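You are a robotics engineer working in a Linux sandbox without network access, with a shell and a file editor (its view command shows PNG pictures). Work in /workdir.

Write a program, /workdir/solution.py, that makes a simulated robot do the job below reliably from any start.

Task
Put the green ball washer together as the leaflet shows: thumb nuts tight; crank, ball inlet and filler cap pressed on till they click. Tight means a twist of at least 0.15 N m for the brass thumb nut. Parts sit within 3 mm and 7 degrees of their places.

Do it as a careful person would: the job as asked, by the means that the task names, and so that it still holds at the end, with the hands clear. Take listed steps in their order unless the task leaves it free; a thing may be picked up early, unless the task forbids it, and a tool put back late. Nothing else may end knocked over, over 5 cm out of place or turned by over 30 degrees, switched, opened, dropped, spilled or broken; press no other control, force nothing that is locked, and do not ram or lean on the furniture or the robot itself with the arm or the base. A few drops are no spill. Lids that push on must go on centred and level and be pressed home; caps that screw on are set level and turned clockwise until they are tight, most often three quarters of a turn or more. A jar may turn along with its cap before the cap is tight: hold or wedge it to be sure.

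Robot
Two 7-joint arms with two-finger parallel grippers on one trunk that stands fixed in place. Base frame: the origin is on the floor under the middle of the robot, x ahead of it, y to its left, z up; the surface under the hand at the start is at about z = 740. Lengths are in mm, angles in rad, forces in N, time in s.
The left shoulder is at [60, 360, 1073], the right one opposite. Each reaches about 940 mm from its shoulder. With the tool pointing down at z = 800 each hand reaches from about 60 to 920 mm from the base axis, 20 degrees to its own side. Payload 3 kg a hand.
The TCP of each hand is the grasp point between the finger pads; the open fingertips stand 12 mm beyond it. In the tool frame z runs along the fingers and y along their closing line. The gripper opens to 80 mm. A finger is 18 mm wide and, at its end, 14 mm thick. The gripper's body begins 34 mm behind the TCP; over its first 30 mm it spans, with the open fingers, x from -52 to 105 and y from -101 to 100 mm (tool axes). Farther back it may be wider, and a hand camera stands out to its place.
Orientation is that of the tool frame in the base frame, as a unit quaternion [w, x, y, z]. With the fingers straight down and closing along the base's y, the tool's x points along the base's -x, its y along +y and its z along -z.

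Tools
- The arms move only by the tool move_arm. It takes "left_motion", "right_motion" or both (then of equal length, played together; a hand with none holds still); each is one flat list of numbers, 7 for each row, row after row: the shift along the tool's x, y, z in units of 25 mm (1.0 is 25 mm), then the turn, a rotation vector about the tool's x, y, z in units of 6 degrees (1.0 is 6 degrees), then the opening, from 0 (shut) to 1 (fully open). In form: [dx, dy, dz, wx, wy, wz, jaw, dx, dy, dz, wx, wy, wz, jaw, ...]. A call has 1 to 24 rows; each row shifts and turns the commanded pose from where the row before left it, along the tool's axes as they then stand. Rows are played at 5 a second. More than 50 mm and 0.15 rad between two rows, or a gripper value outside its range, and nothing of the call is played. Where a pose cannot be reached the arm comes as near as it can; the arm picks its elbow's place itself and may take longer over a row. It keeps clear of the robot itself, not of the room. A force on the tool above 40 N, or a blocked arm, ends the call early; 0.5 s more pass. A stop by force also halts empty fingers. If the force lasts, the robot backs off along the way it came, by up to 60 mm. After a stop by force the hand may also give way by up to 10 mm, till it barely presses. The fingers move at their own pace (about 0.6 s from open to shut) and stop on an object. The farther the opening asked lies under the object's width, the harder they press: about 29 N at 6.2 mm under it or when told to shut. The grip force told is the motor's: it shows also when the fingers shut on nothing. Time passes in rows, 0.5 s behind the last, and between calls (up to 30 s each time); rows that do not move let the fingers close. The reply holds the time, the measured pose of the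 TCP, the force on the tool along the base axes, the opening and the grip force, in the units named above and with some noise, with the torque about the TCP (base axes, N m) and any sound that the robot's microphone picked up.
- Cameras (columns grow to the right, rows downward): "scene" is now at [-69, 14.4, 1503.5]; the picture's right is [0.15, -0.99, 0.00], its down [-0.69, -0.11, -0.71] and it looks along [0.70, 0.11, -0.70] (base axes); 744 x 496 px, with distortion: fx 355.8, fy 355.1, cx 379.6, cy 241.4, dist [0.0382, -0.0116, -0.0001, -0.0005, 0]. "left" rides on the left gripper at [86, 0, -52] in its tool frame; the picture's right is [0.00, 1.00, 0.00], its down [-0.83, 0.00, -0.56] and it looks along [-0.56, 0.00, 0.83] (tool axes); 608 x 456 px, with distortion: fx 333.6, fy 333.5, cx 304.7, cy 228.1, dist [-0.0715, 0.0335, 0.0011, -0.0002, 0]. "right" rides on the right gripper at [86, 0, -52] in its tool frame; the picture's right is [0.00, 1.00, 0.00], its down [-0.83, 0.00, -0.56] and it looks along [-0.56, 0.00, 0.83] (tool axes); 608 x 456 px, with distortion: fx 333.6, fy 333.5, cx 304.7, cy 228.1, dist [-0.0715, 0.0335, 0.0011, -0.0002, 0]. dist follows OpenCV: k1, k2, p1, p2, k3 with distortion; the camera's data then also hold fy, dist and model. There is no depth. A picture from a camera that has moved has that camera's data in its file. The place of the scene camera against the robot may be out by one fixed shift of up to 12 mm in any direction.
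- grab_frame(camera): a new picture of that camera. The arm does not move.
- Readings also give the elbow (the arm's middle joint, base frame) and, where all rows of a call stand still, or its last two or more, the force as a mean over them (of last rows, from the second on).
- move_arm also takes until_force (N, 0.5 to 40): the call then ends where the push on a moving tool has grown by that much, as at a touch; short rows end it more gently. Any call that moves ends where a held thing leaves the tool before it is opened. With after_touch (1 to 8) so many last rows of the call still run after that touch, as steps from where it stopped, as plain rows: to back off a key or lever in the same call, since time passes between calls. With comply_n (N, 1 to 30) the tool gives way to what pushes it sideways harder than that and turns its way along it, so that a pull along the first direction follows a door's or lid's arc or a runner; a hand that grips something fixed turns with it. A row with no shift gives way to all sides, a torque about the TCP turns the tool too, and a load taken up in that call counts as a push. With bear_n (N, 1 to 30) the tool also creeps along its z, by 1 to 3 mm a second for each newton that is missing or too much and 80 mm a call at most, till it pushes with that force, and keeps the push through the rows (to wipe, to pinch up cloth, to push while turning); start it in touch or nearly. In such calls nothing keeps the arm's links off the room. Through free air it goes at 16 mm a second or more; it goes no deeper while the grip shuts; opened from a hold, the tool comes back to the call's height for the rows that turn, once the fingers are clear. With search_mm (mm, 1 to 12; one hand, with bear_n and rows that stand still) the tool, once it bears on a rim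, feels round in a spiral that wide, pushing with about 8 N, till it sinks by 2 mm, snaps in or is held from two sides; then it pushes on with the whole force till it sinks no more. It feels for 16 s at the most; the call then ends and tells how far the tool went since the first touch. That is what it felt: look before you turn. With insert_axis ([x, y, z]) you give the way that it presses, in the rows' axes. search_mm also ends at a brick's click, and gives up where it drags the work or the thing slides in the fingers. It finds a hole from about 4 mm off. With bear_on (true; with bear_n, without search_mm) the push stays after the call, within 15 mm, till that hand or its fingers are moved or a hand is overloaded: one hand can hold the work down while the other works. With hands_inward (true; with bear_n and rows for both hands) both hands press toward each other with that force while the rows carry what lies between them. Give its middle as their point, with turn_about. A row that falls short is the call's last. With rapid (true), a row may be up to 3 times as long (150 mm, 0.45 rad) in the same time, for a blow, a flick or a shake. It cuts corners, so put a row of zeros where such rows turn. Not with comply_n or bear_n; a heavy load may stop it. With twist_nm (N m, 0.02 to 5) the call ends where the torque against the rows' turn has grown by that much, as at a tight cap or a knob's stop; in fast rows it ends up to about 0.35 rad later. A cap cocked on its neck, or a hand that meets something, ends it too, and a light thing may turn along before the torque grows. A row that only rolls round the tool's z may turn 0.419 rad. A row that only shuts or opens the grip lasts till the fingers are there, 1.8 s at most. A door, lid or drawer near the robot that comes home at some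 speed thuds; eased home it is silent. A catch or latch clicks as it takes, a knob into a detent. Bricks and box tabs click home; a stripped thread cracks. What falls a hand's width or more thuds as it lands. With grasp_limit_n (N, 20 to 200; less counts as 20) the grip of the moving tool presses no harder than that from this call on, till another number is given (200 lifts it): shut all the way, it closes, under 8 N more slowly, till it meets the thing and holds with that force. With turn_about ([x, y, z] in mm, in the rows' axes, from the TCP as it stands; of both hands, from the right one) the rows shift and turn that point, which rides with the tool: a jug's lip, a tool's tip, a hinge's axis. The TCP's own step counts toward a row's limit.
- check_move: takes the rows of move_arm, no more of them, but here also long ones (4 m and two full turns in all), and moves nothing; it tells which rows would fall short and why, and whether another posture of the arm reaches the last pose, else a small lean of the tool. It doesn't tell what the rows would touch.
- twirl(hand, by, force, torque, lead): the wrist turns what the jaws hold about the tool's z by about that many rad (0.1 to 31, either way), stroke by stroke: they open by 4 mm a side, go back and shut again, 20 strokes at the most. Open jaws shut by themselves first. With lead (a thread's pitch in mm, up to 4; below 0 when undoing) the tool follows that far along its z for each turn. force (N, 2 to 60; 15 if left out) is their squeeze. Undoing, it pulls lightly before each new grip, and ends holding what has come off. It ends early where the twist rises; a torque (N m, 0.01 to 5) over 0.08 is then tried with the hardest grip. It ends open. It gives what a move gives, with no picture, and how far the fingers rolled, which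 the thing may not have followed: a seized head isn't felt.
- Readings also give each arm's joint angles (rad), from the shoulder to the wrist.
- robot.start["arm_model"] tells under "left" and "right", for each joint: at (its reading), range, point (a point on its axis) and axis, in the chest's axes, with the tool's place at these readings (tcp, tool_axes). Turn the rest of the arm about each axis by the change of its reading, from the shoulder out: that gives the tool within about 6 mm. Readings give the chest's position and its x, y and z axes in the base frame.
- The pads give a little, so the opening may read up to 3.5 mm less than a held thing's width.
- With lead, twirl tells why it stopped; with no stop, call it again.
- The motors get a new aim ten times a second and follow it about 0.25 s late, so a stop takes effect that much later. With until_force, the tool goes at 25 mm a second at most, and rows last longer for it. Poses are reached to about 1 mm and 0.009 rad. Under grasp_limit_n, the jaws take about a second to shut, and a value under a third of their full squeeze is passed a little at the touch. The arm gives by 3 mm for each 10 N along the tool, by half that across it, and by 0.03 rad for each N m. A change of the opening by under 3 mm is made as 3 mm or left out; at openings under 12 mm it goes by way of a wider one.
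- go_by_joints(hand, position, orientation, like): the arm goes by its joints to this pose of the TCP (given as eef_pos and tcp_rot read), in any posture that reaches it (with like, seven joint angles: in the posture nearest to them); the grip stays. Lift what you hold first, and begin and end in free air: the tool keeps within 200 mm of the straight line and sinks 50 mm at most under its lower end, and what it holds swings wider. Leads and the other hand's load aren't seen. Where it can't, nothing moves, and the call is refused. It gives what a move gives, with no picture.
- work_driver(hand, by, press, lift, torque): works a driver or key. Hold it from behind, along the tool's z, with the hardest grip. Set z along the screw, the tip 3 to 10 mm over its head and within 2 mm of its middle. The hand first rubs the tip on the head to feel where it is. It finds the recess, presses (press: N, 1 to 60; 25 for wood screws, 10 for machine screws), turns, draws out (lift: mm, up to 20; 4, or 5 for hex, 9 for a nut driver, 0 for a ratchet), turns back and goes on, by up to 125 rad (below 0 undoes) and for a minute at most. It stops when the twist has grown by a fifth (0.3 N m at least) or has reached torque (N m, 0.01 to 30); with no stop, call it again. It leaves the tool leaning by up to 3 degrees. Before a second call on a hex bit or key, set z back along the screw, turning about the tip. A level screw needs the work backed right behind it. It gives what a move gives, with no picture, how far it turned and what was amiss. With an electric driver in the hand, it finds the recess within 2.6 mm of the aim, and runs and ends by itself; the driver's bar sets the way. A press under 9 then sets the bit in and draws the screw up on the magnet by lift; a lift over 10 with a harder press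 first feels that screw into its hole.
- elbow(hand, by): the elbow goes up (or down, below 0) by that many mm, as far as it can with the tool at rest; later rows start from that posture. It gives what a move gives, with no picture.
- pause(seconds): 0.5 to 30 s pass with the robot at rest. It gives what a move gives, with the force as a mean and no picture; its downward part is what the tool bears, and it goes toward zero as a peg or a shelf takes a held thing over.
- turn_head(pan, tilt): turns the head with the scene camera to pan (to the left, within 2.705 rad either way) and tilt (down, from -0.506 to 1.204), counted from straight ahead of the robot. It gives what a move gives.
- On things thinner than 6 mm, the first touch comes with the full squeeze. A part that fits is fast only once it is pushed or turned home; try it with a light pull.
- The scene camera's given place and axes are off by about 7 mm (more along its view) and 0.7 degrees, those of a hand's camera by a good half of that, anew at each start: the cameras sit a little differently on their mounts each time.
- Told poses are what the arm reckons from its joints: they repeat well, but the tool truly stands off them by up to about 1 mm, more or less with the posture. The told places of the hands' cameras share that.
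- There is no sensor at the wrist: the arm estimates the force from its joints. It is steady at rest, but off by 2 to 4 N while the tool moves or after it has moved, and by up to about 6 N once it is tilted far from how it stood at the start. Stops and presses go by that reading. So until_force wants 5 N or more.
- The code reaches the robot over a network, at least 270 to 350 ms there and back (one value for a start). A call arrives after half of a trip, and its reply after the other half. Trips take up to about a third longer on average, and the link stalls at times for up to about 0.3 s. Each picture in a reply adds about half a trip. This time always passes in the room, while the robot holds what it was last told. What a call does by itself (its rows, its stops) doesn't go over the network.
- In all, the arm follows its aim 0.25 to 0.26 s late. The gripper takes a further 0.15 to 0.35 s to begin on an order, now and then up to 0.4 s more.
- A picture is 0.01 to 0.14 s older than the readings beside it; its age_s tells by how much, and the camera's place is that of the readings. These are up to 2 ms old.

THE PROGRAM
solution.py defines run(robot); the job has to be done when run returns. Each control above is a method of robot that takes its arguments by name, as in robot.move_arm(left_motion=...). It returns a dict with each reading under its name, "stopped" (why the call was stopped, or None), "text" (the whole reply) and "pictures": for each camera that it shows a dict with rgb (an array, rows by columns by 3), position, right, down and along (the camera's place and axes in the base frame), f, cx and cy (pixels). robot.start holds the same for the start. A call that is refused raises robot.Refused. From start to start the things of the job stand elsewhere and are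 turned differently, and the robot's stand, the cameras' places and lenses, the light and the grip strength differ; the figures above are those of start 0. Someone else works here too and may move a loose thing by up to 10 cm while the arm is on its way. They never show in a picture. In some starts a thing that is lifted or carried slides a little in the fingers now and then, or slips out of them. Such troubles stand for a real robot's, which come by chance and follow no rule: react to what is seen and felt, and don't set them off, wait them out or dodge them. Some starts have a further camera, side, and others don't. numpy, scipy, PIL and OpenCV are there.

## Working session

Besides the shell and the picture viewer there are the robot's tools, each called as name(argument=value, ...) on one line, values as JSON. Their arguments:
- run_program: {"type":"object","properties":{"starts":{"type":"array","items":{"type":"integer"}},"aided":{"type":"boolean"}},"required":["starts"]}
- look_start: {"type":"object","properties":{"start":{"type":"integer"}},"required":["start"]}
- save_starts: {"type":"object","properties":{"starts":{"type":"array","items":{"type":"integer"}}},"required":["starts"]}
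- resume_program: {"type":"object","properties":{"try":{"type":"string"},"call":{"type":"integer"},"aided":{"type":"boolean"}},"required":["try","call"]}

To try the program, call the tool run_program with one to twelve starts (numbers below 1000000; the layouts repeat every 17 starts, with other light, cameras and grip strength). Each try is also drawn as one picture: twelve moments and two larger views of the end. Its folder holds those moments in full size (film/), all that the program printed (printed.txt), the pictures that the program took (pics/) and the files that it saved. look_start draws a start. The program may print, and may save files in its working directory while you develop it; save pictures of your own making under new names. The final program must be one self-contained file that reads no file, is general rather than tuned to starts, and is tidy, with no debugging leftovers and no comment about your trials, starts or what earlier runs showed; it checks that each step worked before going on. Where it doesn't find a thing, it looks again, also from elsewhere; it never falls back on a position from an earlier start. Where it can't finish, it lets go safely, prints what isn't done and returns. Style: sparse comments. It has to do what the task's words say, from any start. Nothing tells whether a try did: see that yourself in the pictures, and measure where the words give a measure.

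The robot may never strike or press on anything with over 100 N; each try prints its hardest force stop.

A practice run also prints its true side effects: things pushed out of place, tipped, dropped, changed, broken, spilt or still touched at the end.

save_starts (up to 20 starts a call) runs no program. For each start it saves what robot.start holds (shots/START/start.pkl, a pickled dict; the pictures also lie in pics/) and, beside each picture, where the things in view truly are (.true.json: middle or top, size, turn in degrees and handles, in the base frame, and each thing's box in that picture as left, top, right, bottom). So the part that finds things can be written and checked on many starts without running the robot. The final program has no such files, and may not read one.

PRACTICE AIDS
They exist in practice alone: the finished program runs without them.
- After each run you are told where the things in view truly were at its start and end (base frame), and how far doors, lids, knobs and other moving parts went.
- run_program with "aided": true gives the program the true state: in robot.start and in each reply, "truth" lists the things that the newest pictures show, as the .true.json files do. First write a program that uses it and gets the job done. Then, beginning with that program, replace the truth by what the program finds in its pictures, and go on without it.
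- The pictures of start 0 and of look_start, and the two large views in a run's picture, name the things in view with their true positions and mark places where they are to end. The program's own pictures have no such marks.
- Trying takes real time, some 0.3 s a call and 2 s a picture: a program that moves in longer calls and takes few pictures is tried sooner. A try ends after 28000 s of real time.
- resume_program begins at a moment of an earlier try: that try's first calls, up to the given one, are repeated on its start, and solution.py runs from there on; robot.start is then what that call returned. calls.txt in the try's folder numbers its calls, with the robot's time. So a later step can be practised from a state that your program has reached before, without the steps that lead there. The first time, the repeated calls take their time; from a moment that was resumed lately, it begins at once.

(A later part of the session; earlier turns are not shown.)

```bash
cd /workdir; cat src/a_geom.py src/b_models.py
```

```text
"""Assembles the green ball washer with two arms and their hand cameras."""
import re
from collections import namedtuple
from functools import cached_property, lru_cache

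import cv2
import numpy as np
from scipy.optimize import least_squares
from scipy.spatial import Delaunay, cKDTree
from scipy.spatial.distance import cdist
from scipy.spatial.transform import Rotation

X, Y, Z = np.eye(3)
inv = np.linalg.inv
rad = np.radians


# ---------------------------------------------------------------- poses

def unit(v):
    return v / np.maximum(np.linalg.norm(v, axis=-1, keepdims=True), 1e-9)


def shift(x=0.0, y=0.0, z=0.0):
    T = np.eye(4)
    T[:3, 3] = x, y, z
    return T


def turn(vector):
    T = np.eye(4)
    T[:3, :3] = cv2.Rodrigues(np.asarray(vector, float))[0]
    return T


def rx(deg):
    return turn(X * rad(deg))


def ry(deg):
    return turn(Y * rad(deg))


def rz(deg):
    return turn(Z * rad(deg))


def twist(v):
    """A small motion: three shifts in mm, then a rotation vector in degrees."""
    return shift(*v[:3]) @ turn(rad(v[3:6]))


def twists(*axes):
    """All small motions made of the values given for each of the six numbers."""
    v = np.stack(np.meshgrid(*axes, indexing='ij'), -1).reshape(-1, 6).astype(float)
    T = np.tile(np.eye(4), (len(v), 1, 1))
    T[:, :3, :3], T[:, :3, 3] = Rotation.from_rotvec(rad(v[:, 3:])).as_matrix(), v[:, :3]
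    return T


def spread(most, step):
    return np.arange(-round(most / step), round(most / step) + 1) * step


def pose_of(position, axes):
    u, _, vt = np.linalg.svd(np.asarray(axes, float))
    T = shift(*position)
    T[:3, :3] = u @ vt
    return T


def distance(A, B):
    return np.linalg.norm(A[:3, 3] - B[:3, 3])


def rotvec(T):
    return Rotation.from_matrix(T[:3, :3]).as_rotvec()


def angle(A, B):
    return np.degrees(np.linalg.norm(rotvec(inv(A) @ B)))


def apply(T, points):
    return points @ T[:3, :3].T + T[:3, 3]


def placed(T, position):
    T = T.copy()
    T[:3, 3] = position
    return T


def between(A, B, part):
    return placed(A @ turn(rotvec(inv(A) @ B) * part), A[:3, 3] + (B[:3, 3] - A[:3, 3]) * part)


def heading(T):
    return np.degrees(np.arctan2(T[1, 0] - T[0, 1], T[0, 0] + T[1, 1]))


DOWN = ry(180)
ALONG_X = np.array([[0, 0, 1, 0], [1, 0, 0, 0], [0, 1, 0, 0], [0, 0, 0, 1.0]])
ALONG_Y = np.array([[1, 0, 0, 0], [0, 0, 1, 0], [0, 1, 0, 0], [0, 0, 0, 1.0]])


# ---------------------------------------------------------------- solids

def arc(x, y, radius, start=0.0, stop=360.0, count=24, closed=False):
    a = rad(np.linspace(start, stop, count, endpoint=closed))
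    return np.c_[x + radius * np.cos(a), y + radius * np.sin(a)]


class Solid:
    """A union of convex prisms, with points sampled on its edges and its skin."""

    def __init__(self, step=2.0, bevel=0.3):
        self.step, self.bevel = step, bevel
        self.hulls, self.bounds, self.colours, self.prints, self.lines, self.patches = ([] for _ in range(6))

    def add_edge(self, T, a, b, n1, n2, radius, kind=0):
        count = max(1, round(np.linalg.norm(b - a) / self.step))
        points = apply(T, a + np.outer((np.arange(count) + 0.5) / count, b - a))
        rest = np.r_[(np.array([unit(b - a), n1, n2]) @ T[:3, :3].T).ravel(), radius, kind]
        self.lines.append(np.c_[points, np.tile(rest, (count, 1))])

    def prism(self, outline, low, high, colour, T=np.eye(4), bevel=None, edges=True):
        bevel = self.bevel if bevel is None else bevel
        a = np.c_[np.array(outline, float), np.zeros(len(outline))]
        if np.cross(a, np.roll(a, -1, 0))[:, 2].sum() < 0:
            a = a[::-1]
        b = np.roll(a, -1, 0)
        out = unit(np.cross(b - a, Z))
        normals = np.r_[out, [Z, -Z]] @ T[:3, :3].T
        offsets = np.r_[(out * a).sum(1), high, -low] + normals @ T[:3, 3]
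        self.hulls.append((normals, offsets))
        self.bounds.append(apply(T, np.r_[a + low * Z, a + high * Z]))
        self.colours.append(colour)
        levels = np.linspace(low, high, max(2, round((high - low) / self.step)) * 2 + 1)[1::2]
        for i in range(len(a)):
            count = max(1, round(np.linalg.norm(b[i] - a[i]) / self.step))
            row = a[i] + np.outer((np.arange(count) + 0.5) / count, b[i] - a[i])
            self.add_skin(T, (row[:, None] + levels[:, None] * Z).reshape(-1, 3), out[i], colour)
            if edges:
                self.add_edge(T, a[i] + high * Z, b[i] + high * Z, out[i], Z, bevel)
                self.add_edge(T, a[i] + low * Z, b[i] + low * Z, out[i], -Z, bevel)
                smooth = out[i] @ out[i - 1] > 0.9
                self.add_edge(T, a[i] + low * Z, a[i] + high * Z, out[i - 1], out[i], bevel, kind=smooth)
        axes = [np.linspace(p, q, max(1, round((q - p) / self.step)) * 2 + 1)[1::2]
                for p, q in zip(a.min(0), a.max(0))]
        grid = np.stack(np.meshgrid(*axes), -1).reshape(-1, 3)
        grid = grid[(grid @ out.T < (out * a).sum(1)).all(1)]
        self.add_skin(T, grid + high * Z, Z, colour)
        self.add_skin(T, grid + low * Z, -Z, colour)

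    def add_skin(self, T, points, normal, colour):
        self.patches.append(np.c_[apply(T, points), np.tile(np.r_[T[:3, :3] @ normal, colour], (len(points), 1))])

    def box(self, x0, x1, y0, y1, z0, z1, colour, **how):
        self.prism([(x0, y0), (x1, y0), (x1, y1), (x0, y1)], z0, z1, colour, **how)

    def rod(self, x, y, radius, low, high, colour, **how):
        self.prism(arc(x, y, radius * 1.003, count=28), low, high, colour, **how)

    def tube(self, inner, outer, low, high, colour):
        a, b = arc(0, 0, inner * 1.002, count=32), arc(0, 0, outer * 1.002, count=32)
        for i in range(32):
            self.prism([a[i], b[i], b[i - 1], a[i - 1]], low, high, colour, edges=False)
            for ring, sign in ((a, -1), (b, 1)):
                p, q, r = np.c_[ring[[i - 2, i - 1, i]], np.zeros(3)]
                before, out = sign * unit(p + q), sign * unit(q + r)
                self.add_edge(np.eye(4), q + high * Z, r + high * Z, out, Z, self.bevel)
                self.add_edge(np.eye(4), q + low * Z, r + low * Z, out, -Z, self.bevel)
                if sign > 0:
                    self.add_edge(np.eye(4), q + low * Z, q + high * Z, before, out, self.bevel, kind=1)

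    def mark(self, outline, level, T=np.eye(4), side=1, colour=None):
        """An outline on a flat face: the rim of a hole or the border of a print."""
        a = np.c_[np.array(outline, float), np.full(len(outline), level)]
        for p, q in zip(a, np.roll(a, -1, 0)):
            self.add_edge(T, p, q, side * Z, side * Z, 0.0, kind=2)
        if colour:
            self.prints.append((apply(T, a), side * T[:3, 2], colour))

    def depth(self, points):
        """About how far points lie outside the solid; negative inside."""
        return np.maximum.reduceat(points @ self.normals.T - self.offsets, self.first, axis=1).min(1)

    def finish(self):
        self.normals = np.concatenate([h[0] for h in self.hulls]).astype(np.float32)
        self.offsets = np.concatenate([h[1] for h in self.hulls]).astype(np.float32)
        self.first = np.cumsum([0] + [len(h[1]) for h in self.hulls[:-1]])
        self.corners = np.concatenate(self.bounds)
        self.cuts = np.cumsum([len(b) for b in self.bounds])[:-1]
        self.middle = (self.corners.min(0) + self.corners.max(0)) / 2
        self.radius = np.linalg.norm(self.corners - self.middle, axis=1).max()
        e = np.concatenate(self.lines or [np.zeros((0, 14))])
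        p, n1, n2 = e[:, :3], e[:, 6:9], e[:, 9:12]
        free = self.depth(p + 0.02 * (n1 + n2)) > 0
        for a, b in ((n1, n2), (n2, n1)):
            free &= self.depth(p + 0.02 * a - 0.1 * unit(b - a * (a * b).sum(1, keepdims=True))) > 0
        self.edges = e[free | (e[:, 13] == 2)]
        skin = np.concatenate(self.patches)
        self.skin = skin[self.depth(skin[:, :3] + 0.1 * skin[:, 3:6]) > 0]
        cloud = np.r_[self.edges[:, :3], self.skin[:, :3]]
        self.cloud = cloud[np.unique(np.floor(cloud / 3.5), axis=0, return_index=True)[1]].astype(np.float32)
        return self

    def hides(self, eye, points):
        """Which points the solid covers as seen from the eye."""
        near = (self.normals @ eye - self.offsets).astype(np.float32)
        rate = (points - eye).astype(np.float32) @ self.normals.T
        rate[np.abs(rate) < 1e-6] = 1e-6
        at = -near / rate
        enter = np.maximum.reduceat(np.where(rate < 0, at, 0), self.first, axis=1)
        leave = np.minimum.reduceat(np.where(rate > 0, at, 1), self.first, axis=1)
        return (enter < leave).any(1)

    def seen_edges(self, eye):
        """Visible edge points, their directions, and how rounded they look (0 for outlines and marks)."""
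        e = self.edges
        f1, f2 = (((eye - e[:, :3]) * e[:, k:k + 3]).sum(1) > 0 for k in (6, 9))
        rim = f1 != f2
        keep = rim | (f1 & (e[:, 13] != 1))
        e, rim = e[keep], rim[keep]
        p, along, n1, n2, radius = e[:, :3], e[:, 3:6], e[:, 6:9], e[:, 9:12], e[:, 12:13]
        side = unit(np.cross(along, eye - p))
        out = np.where(rim[:, None], side * np.sign((side * (n1 + n2)).sum(1, keepdims=True)), unit(n1 + n2))
        free = ~self.hides(eye, p + 0.1 * out + 0.3 * unit(eye - p))
        p = p + radius * (out - (n1 + n2) / (1 + (n1 * n2).sum(1, keepdims=True)))
        return p[free], along[free], np.where(rim, 0, radius[:, 0])[free]

    def seen_skin(self, eye, most=400):
        s = self.skin[(unit(eye - self.skin[:, :3]) * self.skin[:, 3:6]).sum(1) > 0.15]
        s = s[np.linspace(0, len(s) - 1, min(most, len(s))).astype(int)]
        return s[~self.hides(eye, s[:, :3] + 0.2 * s[:, 3:6])]

# ---------------------------------------------------------------- shapes, in mm: x away from the robot, y left, z up

TABLE, GREEN, BLUE, YELLOW, RED, BLACK, PALE, WOOD, SLATE = range(9)


def make_tub():
    s = Solid(4.0, 0.2)
    s.box(-97.8, 97.8, -71.5, 71.5, 0, 8.5, GREEN, bevel=2)
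    for a in (1, -1):
        s.box(a * 85, a * 90, -55, 55, 8.5, 99, GREEN, bevel=1)
        s.box(a * 70, a * 85, -30, 30, 8.5, 37.2, GREEN, bevel=1.5)
        wall = sorted((a * 50, a * 55))
        s.box(-12.2, 12.2, *wall, 8.5, 51, GREEN)
        for b in (1, -1):
            s.prism([(b * 12.2, 8.5), (b * 85, 8.5), (b * 85, 99), (b * 14.2, 99), (b * 12.2, 97)], *wall, GREEN, ALONG_Y)
            s.box(b * 66, b * 84, a * 55, a * 72, 83, 97.5, GREEN, bevel=1.5)
            s.rod(b * 75, a * 63, 3, 97.5, 116, PALE, bevel=1)
            s.box(a * 76.6, a * 85, b * 25.7, b * 30, 37.2, 75, GREEN)
            s.box(a * 76.6, a * 78.6, b * 20.7, b * 25.7, 37.2, 75, GREEN)
    s.mark([(-30.3, 35), (30.3, 35), (30.3, 86), (-30.3, 86)], -90.2, ALONG_X, side=-1, colour=YELLOW)
    return s.finish()


def make_bearing(height, colour, level):
    s = Solid(1.5, 0.3)
    groove = arc(0, 0, 5.6, 0, 180, 7, closed=True)
    for (x0, z0), (x1, z1) in zip(groove, groove[1:]):
        s.prism([(x0, level(z0)), (x1, level(z1)), (x1, level(height)), (x0, level(height))], -6.9, 6.9, colour, ALONG_Y)
    for a in (1, -1):
        s.box(a * 5.6, a * 11.5, -6.9, 6.9, 0, height, colour)
        for b in (1, -1):
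            s.box(a * 11.5, a * 16.8, b * 3.1, b * 6.9, 0, height, colour)
    return s.finish()


def make_pad():
    s = Solid(2.0, 0.4)
    s.box(-2, 2, -25, 25, 0, 60, SLATE)
    s.box(-16, -2, -18.3, 18.3, 1.2, 45.4, BLUE, bevel=1)
    return s.finish()


def make_roller():
    s = Solid(2.0, 0.3)
    for low, high in ((-81.5, -22), (22, 61)):
        s.rod(0, 0, 5, low, high, PALE, T=ALONG_Y)
    for y in (42.3, -42.3, -66.3):
        s.rod(0, 0, 8, y - 2.1, y + 2.1, PALE, T=ALONG_Y)
    s.rod(0, 0, 25.7, -22, 22, PALE, T=ALONG_Y, bevel=1.5)
    return s.finish()


def make_crank():
    s = Solid(1.5, 0.5)
    s.rod(0, 0, 10, -16, 0, PALE, T=ALONG_Y)
    plate = np.r_[arc(6, 5.6, 4, 0, 90, 5, True), arc(-6, 5.6, 4, 90, 180, 5, True), arc(0, -42, 10, 180, 360, 13, True)]
    s.prism(plate, -20.4, -16, PALE, ALONG_Y)
    s.rod(0, -42, 8.3, -24.4, -20.4, RED, T=ALONG_Y, edges=False)
    s.rod(0, -42, 9.7, -54.3, -24.4, RED, T=ALONG_Y, bevel=1.6)
    s.mark(arc(0, 0, 5.25), 0, ALONG_Y)
    return s.finish()


def make_lid():
    s = Solid(3.0, 0.5)
    corners = ((1, 1, 0), (-1, 1, 90), (-1, -1, 180), (1, -1, 270))
    s.prism(np.concatenate([arc(a * 83, b * 66, 8, t, t + 90, 5, True) for a, b, t in corners]), 0, 5, GREEN)
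    s.box(-1, 13, -35.3, 35.3, 5, 25, GREEN)
    s.mark([(3.6, -30.5), (8.3, -30.5), (8.3, 30.5), (3.6, 30.5)], 25)
    s.mark(arc(-47, 0, 25.3, count=48), 5)
    s.mark(arc(55, 0, 10.7), 5)
    for a, b, _ in corners:
        s.mark(arc(a * 75, b * 63, 3.6, count=12), 5)
    return s.finish()


def make_nut():
    s = Solid(1.5, 1.2)
    s.rod(0, 0, 11, 0, 12, YELLOW)
    s.mark(arc(0, 0, 3.5, count=14), 12)
    s.mark(arc(0, 0, 3.5, count=14), 0, side=-1)
    return s.finish()


def make_inlet():
    s = Solid(3.0, 0.5)
    s.tube(26.3, 29, 7, 31, YELLOW)
    s.tube(22, 24.8, 0, 7, YELLOW)
    return s.finish()


def make_cap():
    s = Solid(1.5, 2.0)
    s.rod(0, 0, 15, 7, 20, BLUE)
    s.rod(0, 0, 10, 0, 7, BLUE)
    return s.finish()


def make_sign():
    s = Solid(2.0, 0.4)
    s.box(-2, 2, -30, 30, 0, 70, PALE)
    s.mark([(3.5, 44.4), (-18.1, 54), (3.5, 63.4)], -2.1, ALONG_X, side=-1, colour=RED)
    return s.finish()


def make_rest(colour, *boxes):
    s = Solid(4.0)
    for box in boxes:
        s.box(*box, colour, edges=False)
    return s.finish()


def make_leaflet():
    s = Solid(12.0)
    s.box(0, 4, -218, 218, 0, 310, PALE, T=ry(28), edges=False)
    s.mark([(-218, 0), (218, 0), (218, 310), (-218, 310)], 0, ry(28) @ ALONG_X, side=-1)
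    return s.finish()


def make_finger():
    """What a finger may hide, with y counted from its pad's face."""
    s = Solid(8.0)
    s.box(-10.8, 10.8, -0.5, 15, -6.3, 10.3, BLACK, edges=False)
    s.prism([(7, -5), (16, -5), (30, -22), (30, -36), (8, -36)], -11.5, 11.5, BLACK, ALONG_X, edges=False)
    return s.finish()


def make_finger_marks():
    """The sharp edges of the open fingers' dark pads, as the hand's camera sees them."""
    s = Solid(0.7)
    s.box(-1, 1, -1, 1, 200, 201, BLACK, edges=False)
    for side in (1, -1):
        for a, b in (((-9.6, 43, -5), (-9.6, 47.5, -5)), ((9.6, 42.5, 9), (9.6, 47.5, 9)),
                     ((9.6, 48.85, -3), (9.6, 48.85, 7)), ((-7.6, 48.85, -5), (7.6, 48.85, -5))):
            s.add_edge(np.eye(4), np.multiply(a, (1, side, 1)), np.multiply(b, (1, side, 1)), X, X, 0.0, kind=2)
    return s.finish()
```

```bash
cd /workdir; cat src/c_vision.py src/d_kit.py
```

```text
# ---------------------------------------------------------------- pictures

def blur(image, sigma):
    return cv2.GaussianBlur(image, (0, 0), sigma)


def disc(radius):
    return cv2.getStructuringElement(cv2.MORPH_ELLIPSE, (2 * round(radius) + 1,) * 2)


class View:
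    """One picture with its lens and the pose of its camera."""

    def __init__(self, picture, level=740.0):
        self.rgb = np.asarray(picture['rgb'])[..., :3]
        self.size = np.array(self.rgb.shape[1::-1])
        self.focal = np.array([picture['f'], picture.get('fy', picture['f'])])
        self.centre = np.array([picture['cx'], picture['cy']])
        self.lens = np.array(picture.get('dist', np.zeros(5)), float)
        self.pose = self.told = pose_of(picture['position'], np.transpose([picture[k] for k in ('right', 'down', 'along')]))
        self.level = level
        self.blockers = []
        tone = self.rgb.astype(np.float32)
        self.tone = blur(tone * np.float32(120 / np.percentile(tone, 70)), 0.6)

    def local(self, T):
        return inv(self.pose) @ T

    def project(self, points):
        """Pixels of points given in the camera's axes."""
        n = points[..., :2] / np.maximum(points[..., 2:], 1.0)
        x, y = n[..., 0], n[..., 1]
        k1, k2, p1, p2, k3 = self.lens
        r = np.minimum(x * x + y * y, 2.0)
        skew = np.stack([2 * p1 * x * y + p2 * (r + 2 * x * x), p1 * (r + 2 * y * y) + 2 * p2 * x * y], -1)
        pixels = (n * (1 + r * (k1 + r * (k2 + r * k3)))[..., None] + skew) * self.focal + self.centre
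        return np.clip(pixels, -9000, 9000)

    def pixels(self, points):
        return self.project(apply(inv(self.pose), points))

    def on_level(self, pixels, z):
        K = np.array([[self.focal[0], 0, self.centre[0]], [0, self.focal[1], self.centre[1]], [0, 0, 1]])
        n = cv2.undistortPoints(np.asarray(pixels, float).reshape(-1, 1, 2), K, self.lens).reshape(-1, 2)
        rays = np.c_[n, np.ones(len(n))] @ self.pose[:3, :3].T
        return self.pose[:3, 3] + rays * (z - self.pose[2, 3]) / np.minimum(rays[:, 2:], -1e-3)

    def shows(self, points, but=None):
        """Which points in the camera's axes lie in the picture with nothing known in front of them."""
        uv = self.project(points)
        ok = (points[:, 2] > 20) & (uv > 3).all(1) & (uv < self.size - 4).all(1)
        rays = unit(points)
        for owner, solid, T in self.blockers:
            if owner is not but:
                middle = apply(T, solid.middle)
                near = ok & (np.linalg.norm(np.cross(rays, middle), axis=1) < solid.radius)
                if near.any():
                    back = inv(T)
                    ok[near] = ~solid.hides(back[:3, 3], apply(back, points[near]))
        return ok

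    def paint(self, canvas, solid, T, colour=None, origin=(0, 0), zoom=1.0):
        """Draws a solid at T in the camera's axes, far pieces first."""
        points = apply(T, solid.corners)
        uv = np.round((self.project(points) - origin) * zoom * 8).astype(np.int32)
        pieces = zip(np.split(points, solid.cuts), np.split(uv, solid.cuts), solid.colours)
        for piece, corners, own in sorted(pieces, key=lambda p: -np.linalg.norm(p[0], axis=1).min()):
            if piece[:, 2].max() > 20:
                cv2.fillConvexPoly(canvas, cv2.convexHull(corners), colour or own, shift=3)
        for outline, normal, own in solid.prints:
            if (inv(T)[:3, 3] - outline[0]) @ normal > 0:
                corners = np.round((self.project(apply(T, outline)) - origin) * zoom * 8).astype(np.int32)
                cv2.fillConvexPoly(canvas, corners, colour or own, shift=3)
        return canvas

    def sample(self, image, pixels):
        uv = np.ascontiguousarray(pixels, np.float32).reshape(len(pixels), -1, 2)
        values = cv2.remap(image, uv, None, cv2.INTER_LINEAR, borderMode=cv2.BORDER_REPLICATE)
        return values.reshape(pixels.shape[:-1] + image.shape[2:])

    @cached_property
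    def colours(self):
        """The colour class of each pixel, judged against the table top near it."""
        log = np.log(blur(self.tone, 0.7) + 8)
        look = np.dstack([log[..., 0] - log[..., 1], log[..., 2] - log[..., 1], log.mean(2)])
        coarse = cv2.resize(look, None, fx=0.125, fy=0.125, interpolation=cv2.INTER_AREA)
        grid = np.mgrid[:coarse.shape[0], :coarse.shape[1]][::-1].reshape(2, -1).T * 8 + 3.5
        ground = self.on_level(grid, self.level).reshape(coarse.shape)
        bare = (np.abs(ground[..., 0] - 700) < 200) & (np.abs(ground[..., 1] - 80) < 520)
        bare &= (np.abs(coarse[..., :2] - (0.04, -0.12)) < 0.22).all(2) & (coarse[..., 2] > 4.2)
        table = np.float32([0.06, -0.13, 4.8])
        for band in (1.0, 0.1, 0.05):
            bare &= (np.abs(coarse - table) < (band, band, 5 * band)).all(2)
            table = np.median(coarse[bare], 0) if bare.sum() > 20 else table
        weight = bare[..., None].astype(np.float32)
        nearby = blur((coarse - table) * weight, 3) / (blur(weight, 3)[..., None] + 0.02)
        red, blue, light = np.moveaxis(look - table - cv2.resize(nearby, tuple(self.size)), 2, 0)
        slope = np.hypot(*np.gradient(look[..., 2]))
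        scale = self.focal[0] / max(self.pose[2, 3] - self.level, 100)
        odd = ((light > 0.1) | (blue > 0.055) | (slope > 0.045)).astype(np.uint8)
        odd = cv2.erode(cv2.morphologyEx(odd, cv2.MORPH_CLOSE, disc(2.5 * scale)), disc(1))
        dark = cv2.morphologyEx((light < -0.62).astype(np.uint8), cv2.MORPH_OPEN, disc(1.2 * scale))
        classes = np.where(odd, PALE, TABLE).astype(np.uint8)
        classes[(blue < -0.13) & (red > 0.06)] = WOOD
        classes[(dark > 0) & (blue > -0.1)] = BLACK
        classes[(blue < -0.42) & (red > -0.2)] = YELLOW
        classes[red < -0.3] = GREEN
        classes[(blue > 0.4) & (red < -0.25)] = BLUE
        classes[(red > 0.45) & (blue > -0.3)] = RED
        return classes

    @cached_property
    def grain(self):
        """The direction of the edge at each pixel as a doubled angle, its length telling how clear it is."""
        down, right = np.gradient(blur(self.tone, 0.5), axis=(0, 1))
        xx, yy, xy = (right * right).sum(2), (down * down).sum(2), (right * down).sum(2)
        power = xx + yy
        return np.dstack([xx - yy, 2 * xy]) / (power + 4 * np.sqrt(power) + 6)[..., None]

    def find_edges(self, pixels, normals, reach):
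        """Offset along each normal to the likeliest edge in reach, and how clear that edge is."""
        steps = np.arange(-reach - 1.5, reach + 1.6, 0.5)
        line = pixels[:, None] + steps[:, None] * normals[:, None]
        across = normals[:, None, ::-1] * (1.2, -1.2)
        profile = sum(self.sample(self.tone, line + k * across) for k in (-1, 0, 1)) / 3
        slope = np.linalg.norm(profile[:, 4:] - profile[:, :-4], axis=2) / 2
        left, mid, right = slope[:, :-2], slope[:, 1:-1], slope[:, 2:]
        steps = steps[3:-3]
        score = ((mid >= left) & (mid > right)) * mid / (mid + 12) * np.exp(-(steps / reach) ** 2)
        row, best = np.arange(len(mid)), score.argmax(1)
        left, mid, right = left[row, best], mid[row, best], right[row, best]
        offset = steps[best] + 0.25 * np.clip((right - left) / np.maximum(2 * mid - left - right, 1e-6), -1, 1)
        return offset, (score[row, best] > 0) * mid ** 2 / (mid ** 2 + 25)


def edge_scores(view, owner, solid, poses):
    """How well each of many like poses, in the camera's axes, lays the solid's edges along the picture's."""
    T = poses[len(poses) // 2]
    points, along, rounding = solid.seen_edges(inv(T)[:3, 3])
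    keep = np.flatnonzero(view.shows(apply(T, points), owner))
    if len(keep) < 8:
        return -np.abs(np.arange(len(poses)) - len(poses) // 2)
    keep = keep[np.linspace(0, len(keep) - 1, min(len(keep), 130)).astype(int)]
    uv, ahead = (view.project(p @ poses[:, :3, :3].transpose(0, 2, 1) + poses[:, None, :3, 3])
                 for p in (points[keep], points[keep] + 0.2 * along[keep]))
    x, y = np.moveaxis(unit(ahead - uv), 2, 0)
    grain, weight = view.sample(view.grain, uv), np.where(rounding[keep], 0.5, 1)
    return (grain[..., 0] * (y * y - x * x) - grain[..., 1] * 2 * x * y) @ weight / weight.sum()


def match_edges(view, owner, solid, T, reach):
    """Pairs the visible edges of a solid, at T in the camera's axes, with edges in the picture."""
    points, along, rounding = solid.seen_edges(inv(T)[:3, 3])
    keep = view.shows(apply(T, points), owner)
    points, along, rounding, outline = points[keep], along[keep], rounding[keep], rounding[keep] == 0
    uv = view.project(apply(T, points))
    direction = view.project(apply(T, points + 0.2 * along)) - uv
    normals = unit(direction)[:, ::-1] * (1, -1)
    if len(points) == 0:
        return points, uv, normals, np.zeros(0), np.zeros(0)
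    offset, clear = view.find_edges(uv, normals, reach)
    spacing = np.linalg.norm(direction, axis=1) * solid.step / 0.2
    weight = np.minimum(1, spacing / 2.5) / (1 + (rounding * view.focal[0] / apply(T, points)[:, 2]) ** 4)
    pairs = cKDTree(uv).query_pairs(reach + 1.5 + np.median(spacing) / 2, output_type='ndarray')
    a, b = np.r_[pairs, pairs[:, ::-1]].T
    gap = ((uv[b] - uv[a]) * normals[a]).sum(1)
    twin = (np.abs((normals[a] * normals[b]).sum(1)) > 0.9) & (np.abs(gap) < reach + 1.5)
    twin &= np.linalg.norm(np.cross(points[b] - points[a], along[a]), axis=1) > 1.2
    a, b, gap = a[twin], b[twin], gap[twin]
    # Edges that lie this close merge: the picture's edge may be anywhere between them.
    low, high = np.zeros((2, len(uv)))
    np.minimum.at(low, a, gap)
    np.maximum.at(high, a, gap)
    offset = offset - 0.8 * np.clip(offset, np.maximum(low, -3), np.minimum(high, 3))
    weight[a] *= 0.6
    weight[a[outline[b] & ~outline[a]]] *= 0.15
    return points, uv + offset[:, None] * normals, normals, clear, weight


def fit_edges(sightings, slack, reaches=(6, 4, 2.5, 2), start=None):
    """Fits x so that each (view, owner, solid, pose(x) in the camera's axes) lies on the picture's edges.

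    slack is how far each number of x may be from zero. Returns x and, for each sighting,
    the share of its edges that were found in place.
    """
    slack = np.asarray(slack, float)
    x = np.zeros(len(slack)) if start is None else np.array(start, float)
    for reach in reaches:
        matches = [match_edges(view, owner, solid, pose(x), reach) for view, owner, solid, pose in sightings]
        clear, weight = (np.concatenate([m[k] for m in matches]) for k in (3, 4))

        def misses(x):
            return np.concatenate([((s[0].project(apply(s[3](x), m[0])) - m[1]) * m[2]).sum(1)
                                   for s, m in zip(sightings, matches)])

        miss = misses(x)
        J = np.stack([(misses(x + 0.01 * e) - miss) / 0.01 for e in np.eye(len(x))], 1)
        step = np.zeros(len(x))
        for scale in (0.8, 0.5, 0.3, 0.25, 0.25):
            w = clear * weight / (1 + ((miss + J @ step) / (scale * reach)) ** 2) ** 2
            step = -np.linalg.solve((J.T * w) @ J + np.diag(slack ** -2), (J.T * w) @ miss + x / slack ** 2)
        x = x + step
    hits = weight * np.minimum(1, 2 * clear) * (np.abs(miss + J @ step) < 1.0)
    ends = np.cumsum([len(m[3]) for m in matches])[:-1]
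    return x, [h.sum() / (w.sum() + 2) for h, w in zip(np.split(hits, ends), np.split(weight, ends))]


def fit_pose(view, thing, T, slack, reaches=(4, 2.5, 2), about=None):
    """Fits a thing near T in the camera's axes, moving it along the axes of a frame (its own at its middle if none)."""
    solid = thing.kind.solid
    about = T @ shift(*solid.middle) if about is None else about
    rest = inv(about) @ T
    x, (share,) = fit_edges([(view, thing, solid, lambda x: about @ twist(x) @ rest)], slack, reaches)
    return about @ twist(x) @ rest, share


# ---------------------------------------------------------------- the kit

UPRIGHT = np.eye(4)
HALF_TURN = (UPRIGHT, rz(180))
ROUND = tuple(rz(yaw) for yaw in range(0, 360, 15))


class Kind:
    """A sort of part: its shape, the colour it is sought by, how it may lie and how it is held.

    stands are (pose on the table, span of headings that look different, what it rests in);
    alike are the turns that leave it looking the same.
    """

    def __init__(self, name, solid, count=0, key=None, stands=(), grips=(), alike=(UPRIGHT,)):
        self.name, self.solid, self.count, self.key = name, solid, count, key
        self.stands, self.grips, self.alike = stands, grips, alike

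    def spins(self, pose):
        """Whether its heading shows when it lies like that."""
        return self.alike is not ROUND or abs(pose[2, 2]) < 0.9

    def nearest(self, pose, other):
        """Of the poses that look the same as this one, the one nearest to the other."""
        return min((pose @ T for T in self.alike), key=lambda T: angle(T, other))


class Thing:
    """A thing on the table; its state is 'fixed', 'loose', 'held' or 'seated'."""

    def __init__(self, kind, pose, state, rest=None):
        self.kind, self.pose, self.state, self.rest = kind, pose, state, rest
        self.range = np.inf

    @property
    def middle(self):
        return apply(self.pose, self.kind.solid.middle)


class Grip:
    """The tool's pose on a part, the width between the fingers, and how much the grip is shunned."""

    def __init__(self, pose, width, cost=0.0):
        self.pose, self.width, self.cost = pose, width, cost


class Seat:
    """A part's place on the tub.

    entry is how high above it the part first meets the washer, drop how far it may be left
    to slide by itself, short how far from home it may stop till it is pressed or screwed on,
    press the push that it may be given in the fingers to click.
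    """

    def __init__(self, name, kind, pose, entry, drop=0.0, short=0.0, press=0.0, way=Z):
        self.name, self.kind, self.pose, self.way = name, kind, pose, way
        self.entry, self.drop, self.short, self.press = entry, drop, short, press
        self.thing = None
        self.done = False


def from_above(floor, width, yaws, tilts=spread(30, 10), at=UPRIGHT, cost=0.0):
    """Grips whose fingertips reach down to a height over a place on the part."""
    return [Grip(at @ shift(z=floor + 12 * np.cos(rad(tilt)) + 9.5 * abs(np.sin(rad(tilt)))) @ rz(yaw) @ ry(-tilt) @ DOWN,
                 width, cost + abs(tilt) / 10) for yaw in yaws for tilt in tilts]


CRADLE = Kind('cradle', make_rest(WOOD, (-33, 33, -41, 41, 0, 5), (15, 23, -41, 41, 5, 11), (-23, -15, -41, 41, 5, 11)))
STAND = Kind('stand', make_rest(WOOD, (-20, 20, -40, 40, 0, 5), (2.5, 9, -40, 40, 5, 22), (-9, -2.5, -40, 40, 5, 22)))
TUB = Kind('tub', make_tub())
LEAFLET = Kind('leaflet', make_leaflet())
PAD = Kind('brush pad', make_pad(), 2, BLUE, [(UPRIGHT, 360, None)],
           from_above(46, 50, (0, 180), spread(40, 10)) + from_above(47, 4, (90, -90), cost=4))
LOWER = Kind('lower bearing', make_bearing(16, PALE, lambda z: 16 - z), 2, PALE, [(UPRIGHT, 180, None)],
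             from_above(5, 13.8, [0]) + from_above(3, 33.6, [90]) + from_above(8, 33.6, [90], spread(30, 5), cost=5)
             + from_above(5, 36, (68, 112), cost=10), HALF_TURN)
UPPER = Kind('upper bearing', make_bearing(31, BLACK, lambda z: z), 2, BLACK, [(UPRIGHT, 180, None)],
             from_above(15, 13.8, [0], spread(40, 10)) + from_above(17, 33.6, [90]) + from_above(17, 36, (68, 112), cost=10),
             HALF_TURN)
ROLLER = Kind('roller', make_roller(), 1, PALE, [(shift(z=32), 360, CRADLE)],
              [Grip(rz(yaw) @ shift(z=18.5) @ DOWN, 44) for yaw in (0, 180)], tuple(ry(spin) for spin in range(0, 360, 10)))
CRANK = Kind('crank', make_crank(), 1, RED, [(shift(z=10) @ ry(-90), 360, None)],
             [grip for side in (90, -90) for grip in from_above(-7, 19.4, (90, -90), spread(20, 10), shift(0, -39.5, -42) @ ry(side))])
LID = Kind('lid', make_lid(), 1, GREEN, [(UPRIGHT, 360, None)],
           from_above(8, 70.6, (0, 180), spread(10, 10), at=shift(6)) + from_above(8, 14, (90, -90), [0], at=shift(6)))
NUT = Kind('thumb nut', make_nut(), 4, YELLOW, [(UPRIGHT, 0, None)], from_above(3, 22, [0], [0]) + from_above(3, 22, [0], (-24, -16, -8, 8, 16, 24), cost=16), ROUND)
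INLET = Kind('ball inlet', make_inlet(), 1, YELLOW, [(UPRIGHT, 0, None)], from_above(12, 58, [0], spread(20, 10)), ROUND)
CAP = Kind('filler cap', make_cap(), 1, BLUE, [(UPRIGHT, 0, None)], from_above(10, 30, [0]), ROUND)
SIGN = Kind('sign', make_sign(), 1, WOOD, [(shift(z=5), 360, STAND)],
            from_above(50, 60, (0, 180), spread(40, 10)) + from_above(50, 4, (90, -90), cost=4))
PARTS = (LID, ROLLER, SIGN, CRANK, INLET, PAD, CAP, NUT, UPPER, LOWER)
FINGER, FINGER_MARKS = make_finger(), make_finger_marks()


def leaflet_steps():
    """The seats, step by step as the leaflet has them."""
    sides = (('right', -1), ('left', 1))
    return [
        [Seat(f'{end} brush pad', PAD, rz(yaw) @ shift(82, 0, 38.5), 62, drop=24) for end, yaw in (('far', 0), ('near', 180))],
        [Seat(f'{side} lower bearing', LOWER, shift(0, 52.5 * y, 52), 48, drop=16) for side, y in sides],
        [Seat('roller', ROLLER, shift(z=67.4), 38, drop=4)],
        [Seat(f'{side} upper bearing', UPPER, shift(0, 52.5 * y, 68), 32, drop=10) for side, y in sides],
        [Seat('crank', CRANK, shift(0, -68.4, 67.4) @ ry(-90), 14, short=6, press=12, way=-Y)],
        [Seat('lid', LID, shift(z=99.8), 17)],
        [Seat(f'{end} {side} thumb nut', NUT, shift(75 * x, 63 * y, 104.8), 12, short=8.5)
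         for end, x in (('near', -1), ('far', 1)) for side, y in (sides if x < 0 else sides[::-1])],
        [Seat('filler cap', CAP, shift(55, 0, 97.8), 7, short=4, press=25),
         Seat('ball inlet', INLET, shift(-47, 0, 97.8), 7, short=4, press=25)],
        [Seat('sign', SIGN, shift(5.95, 0, 104.8), 20)],
    ]
```

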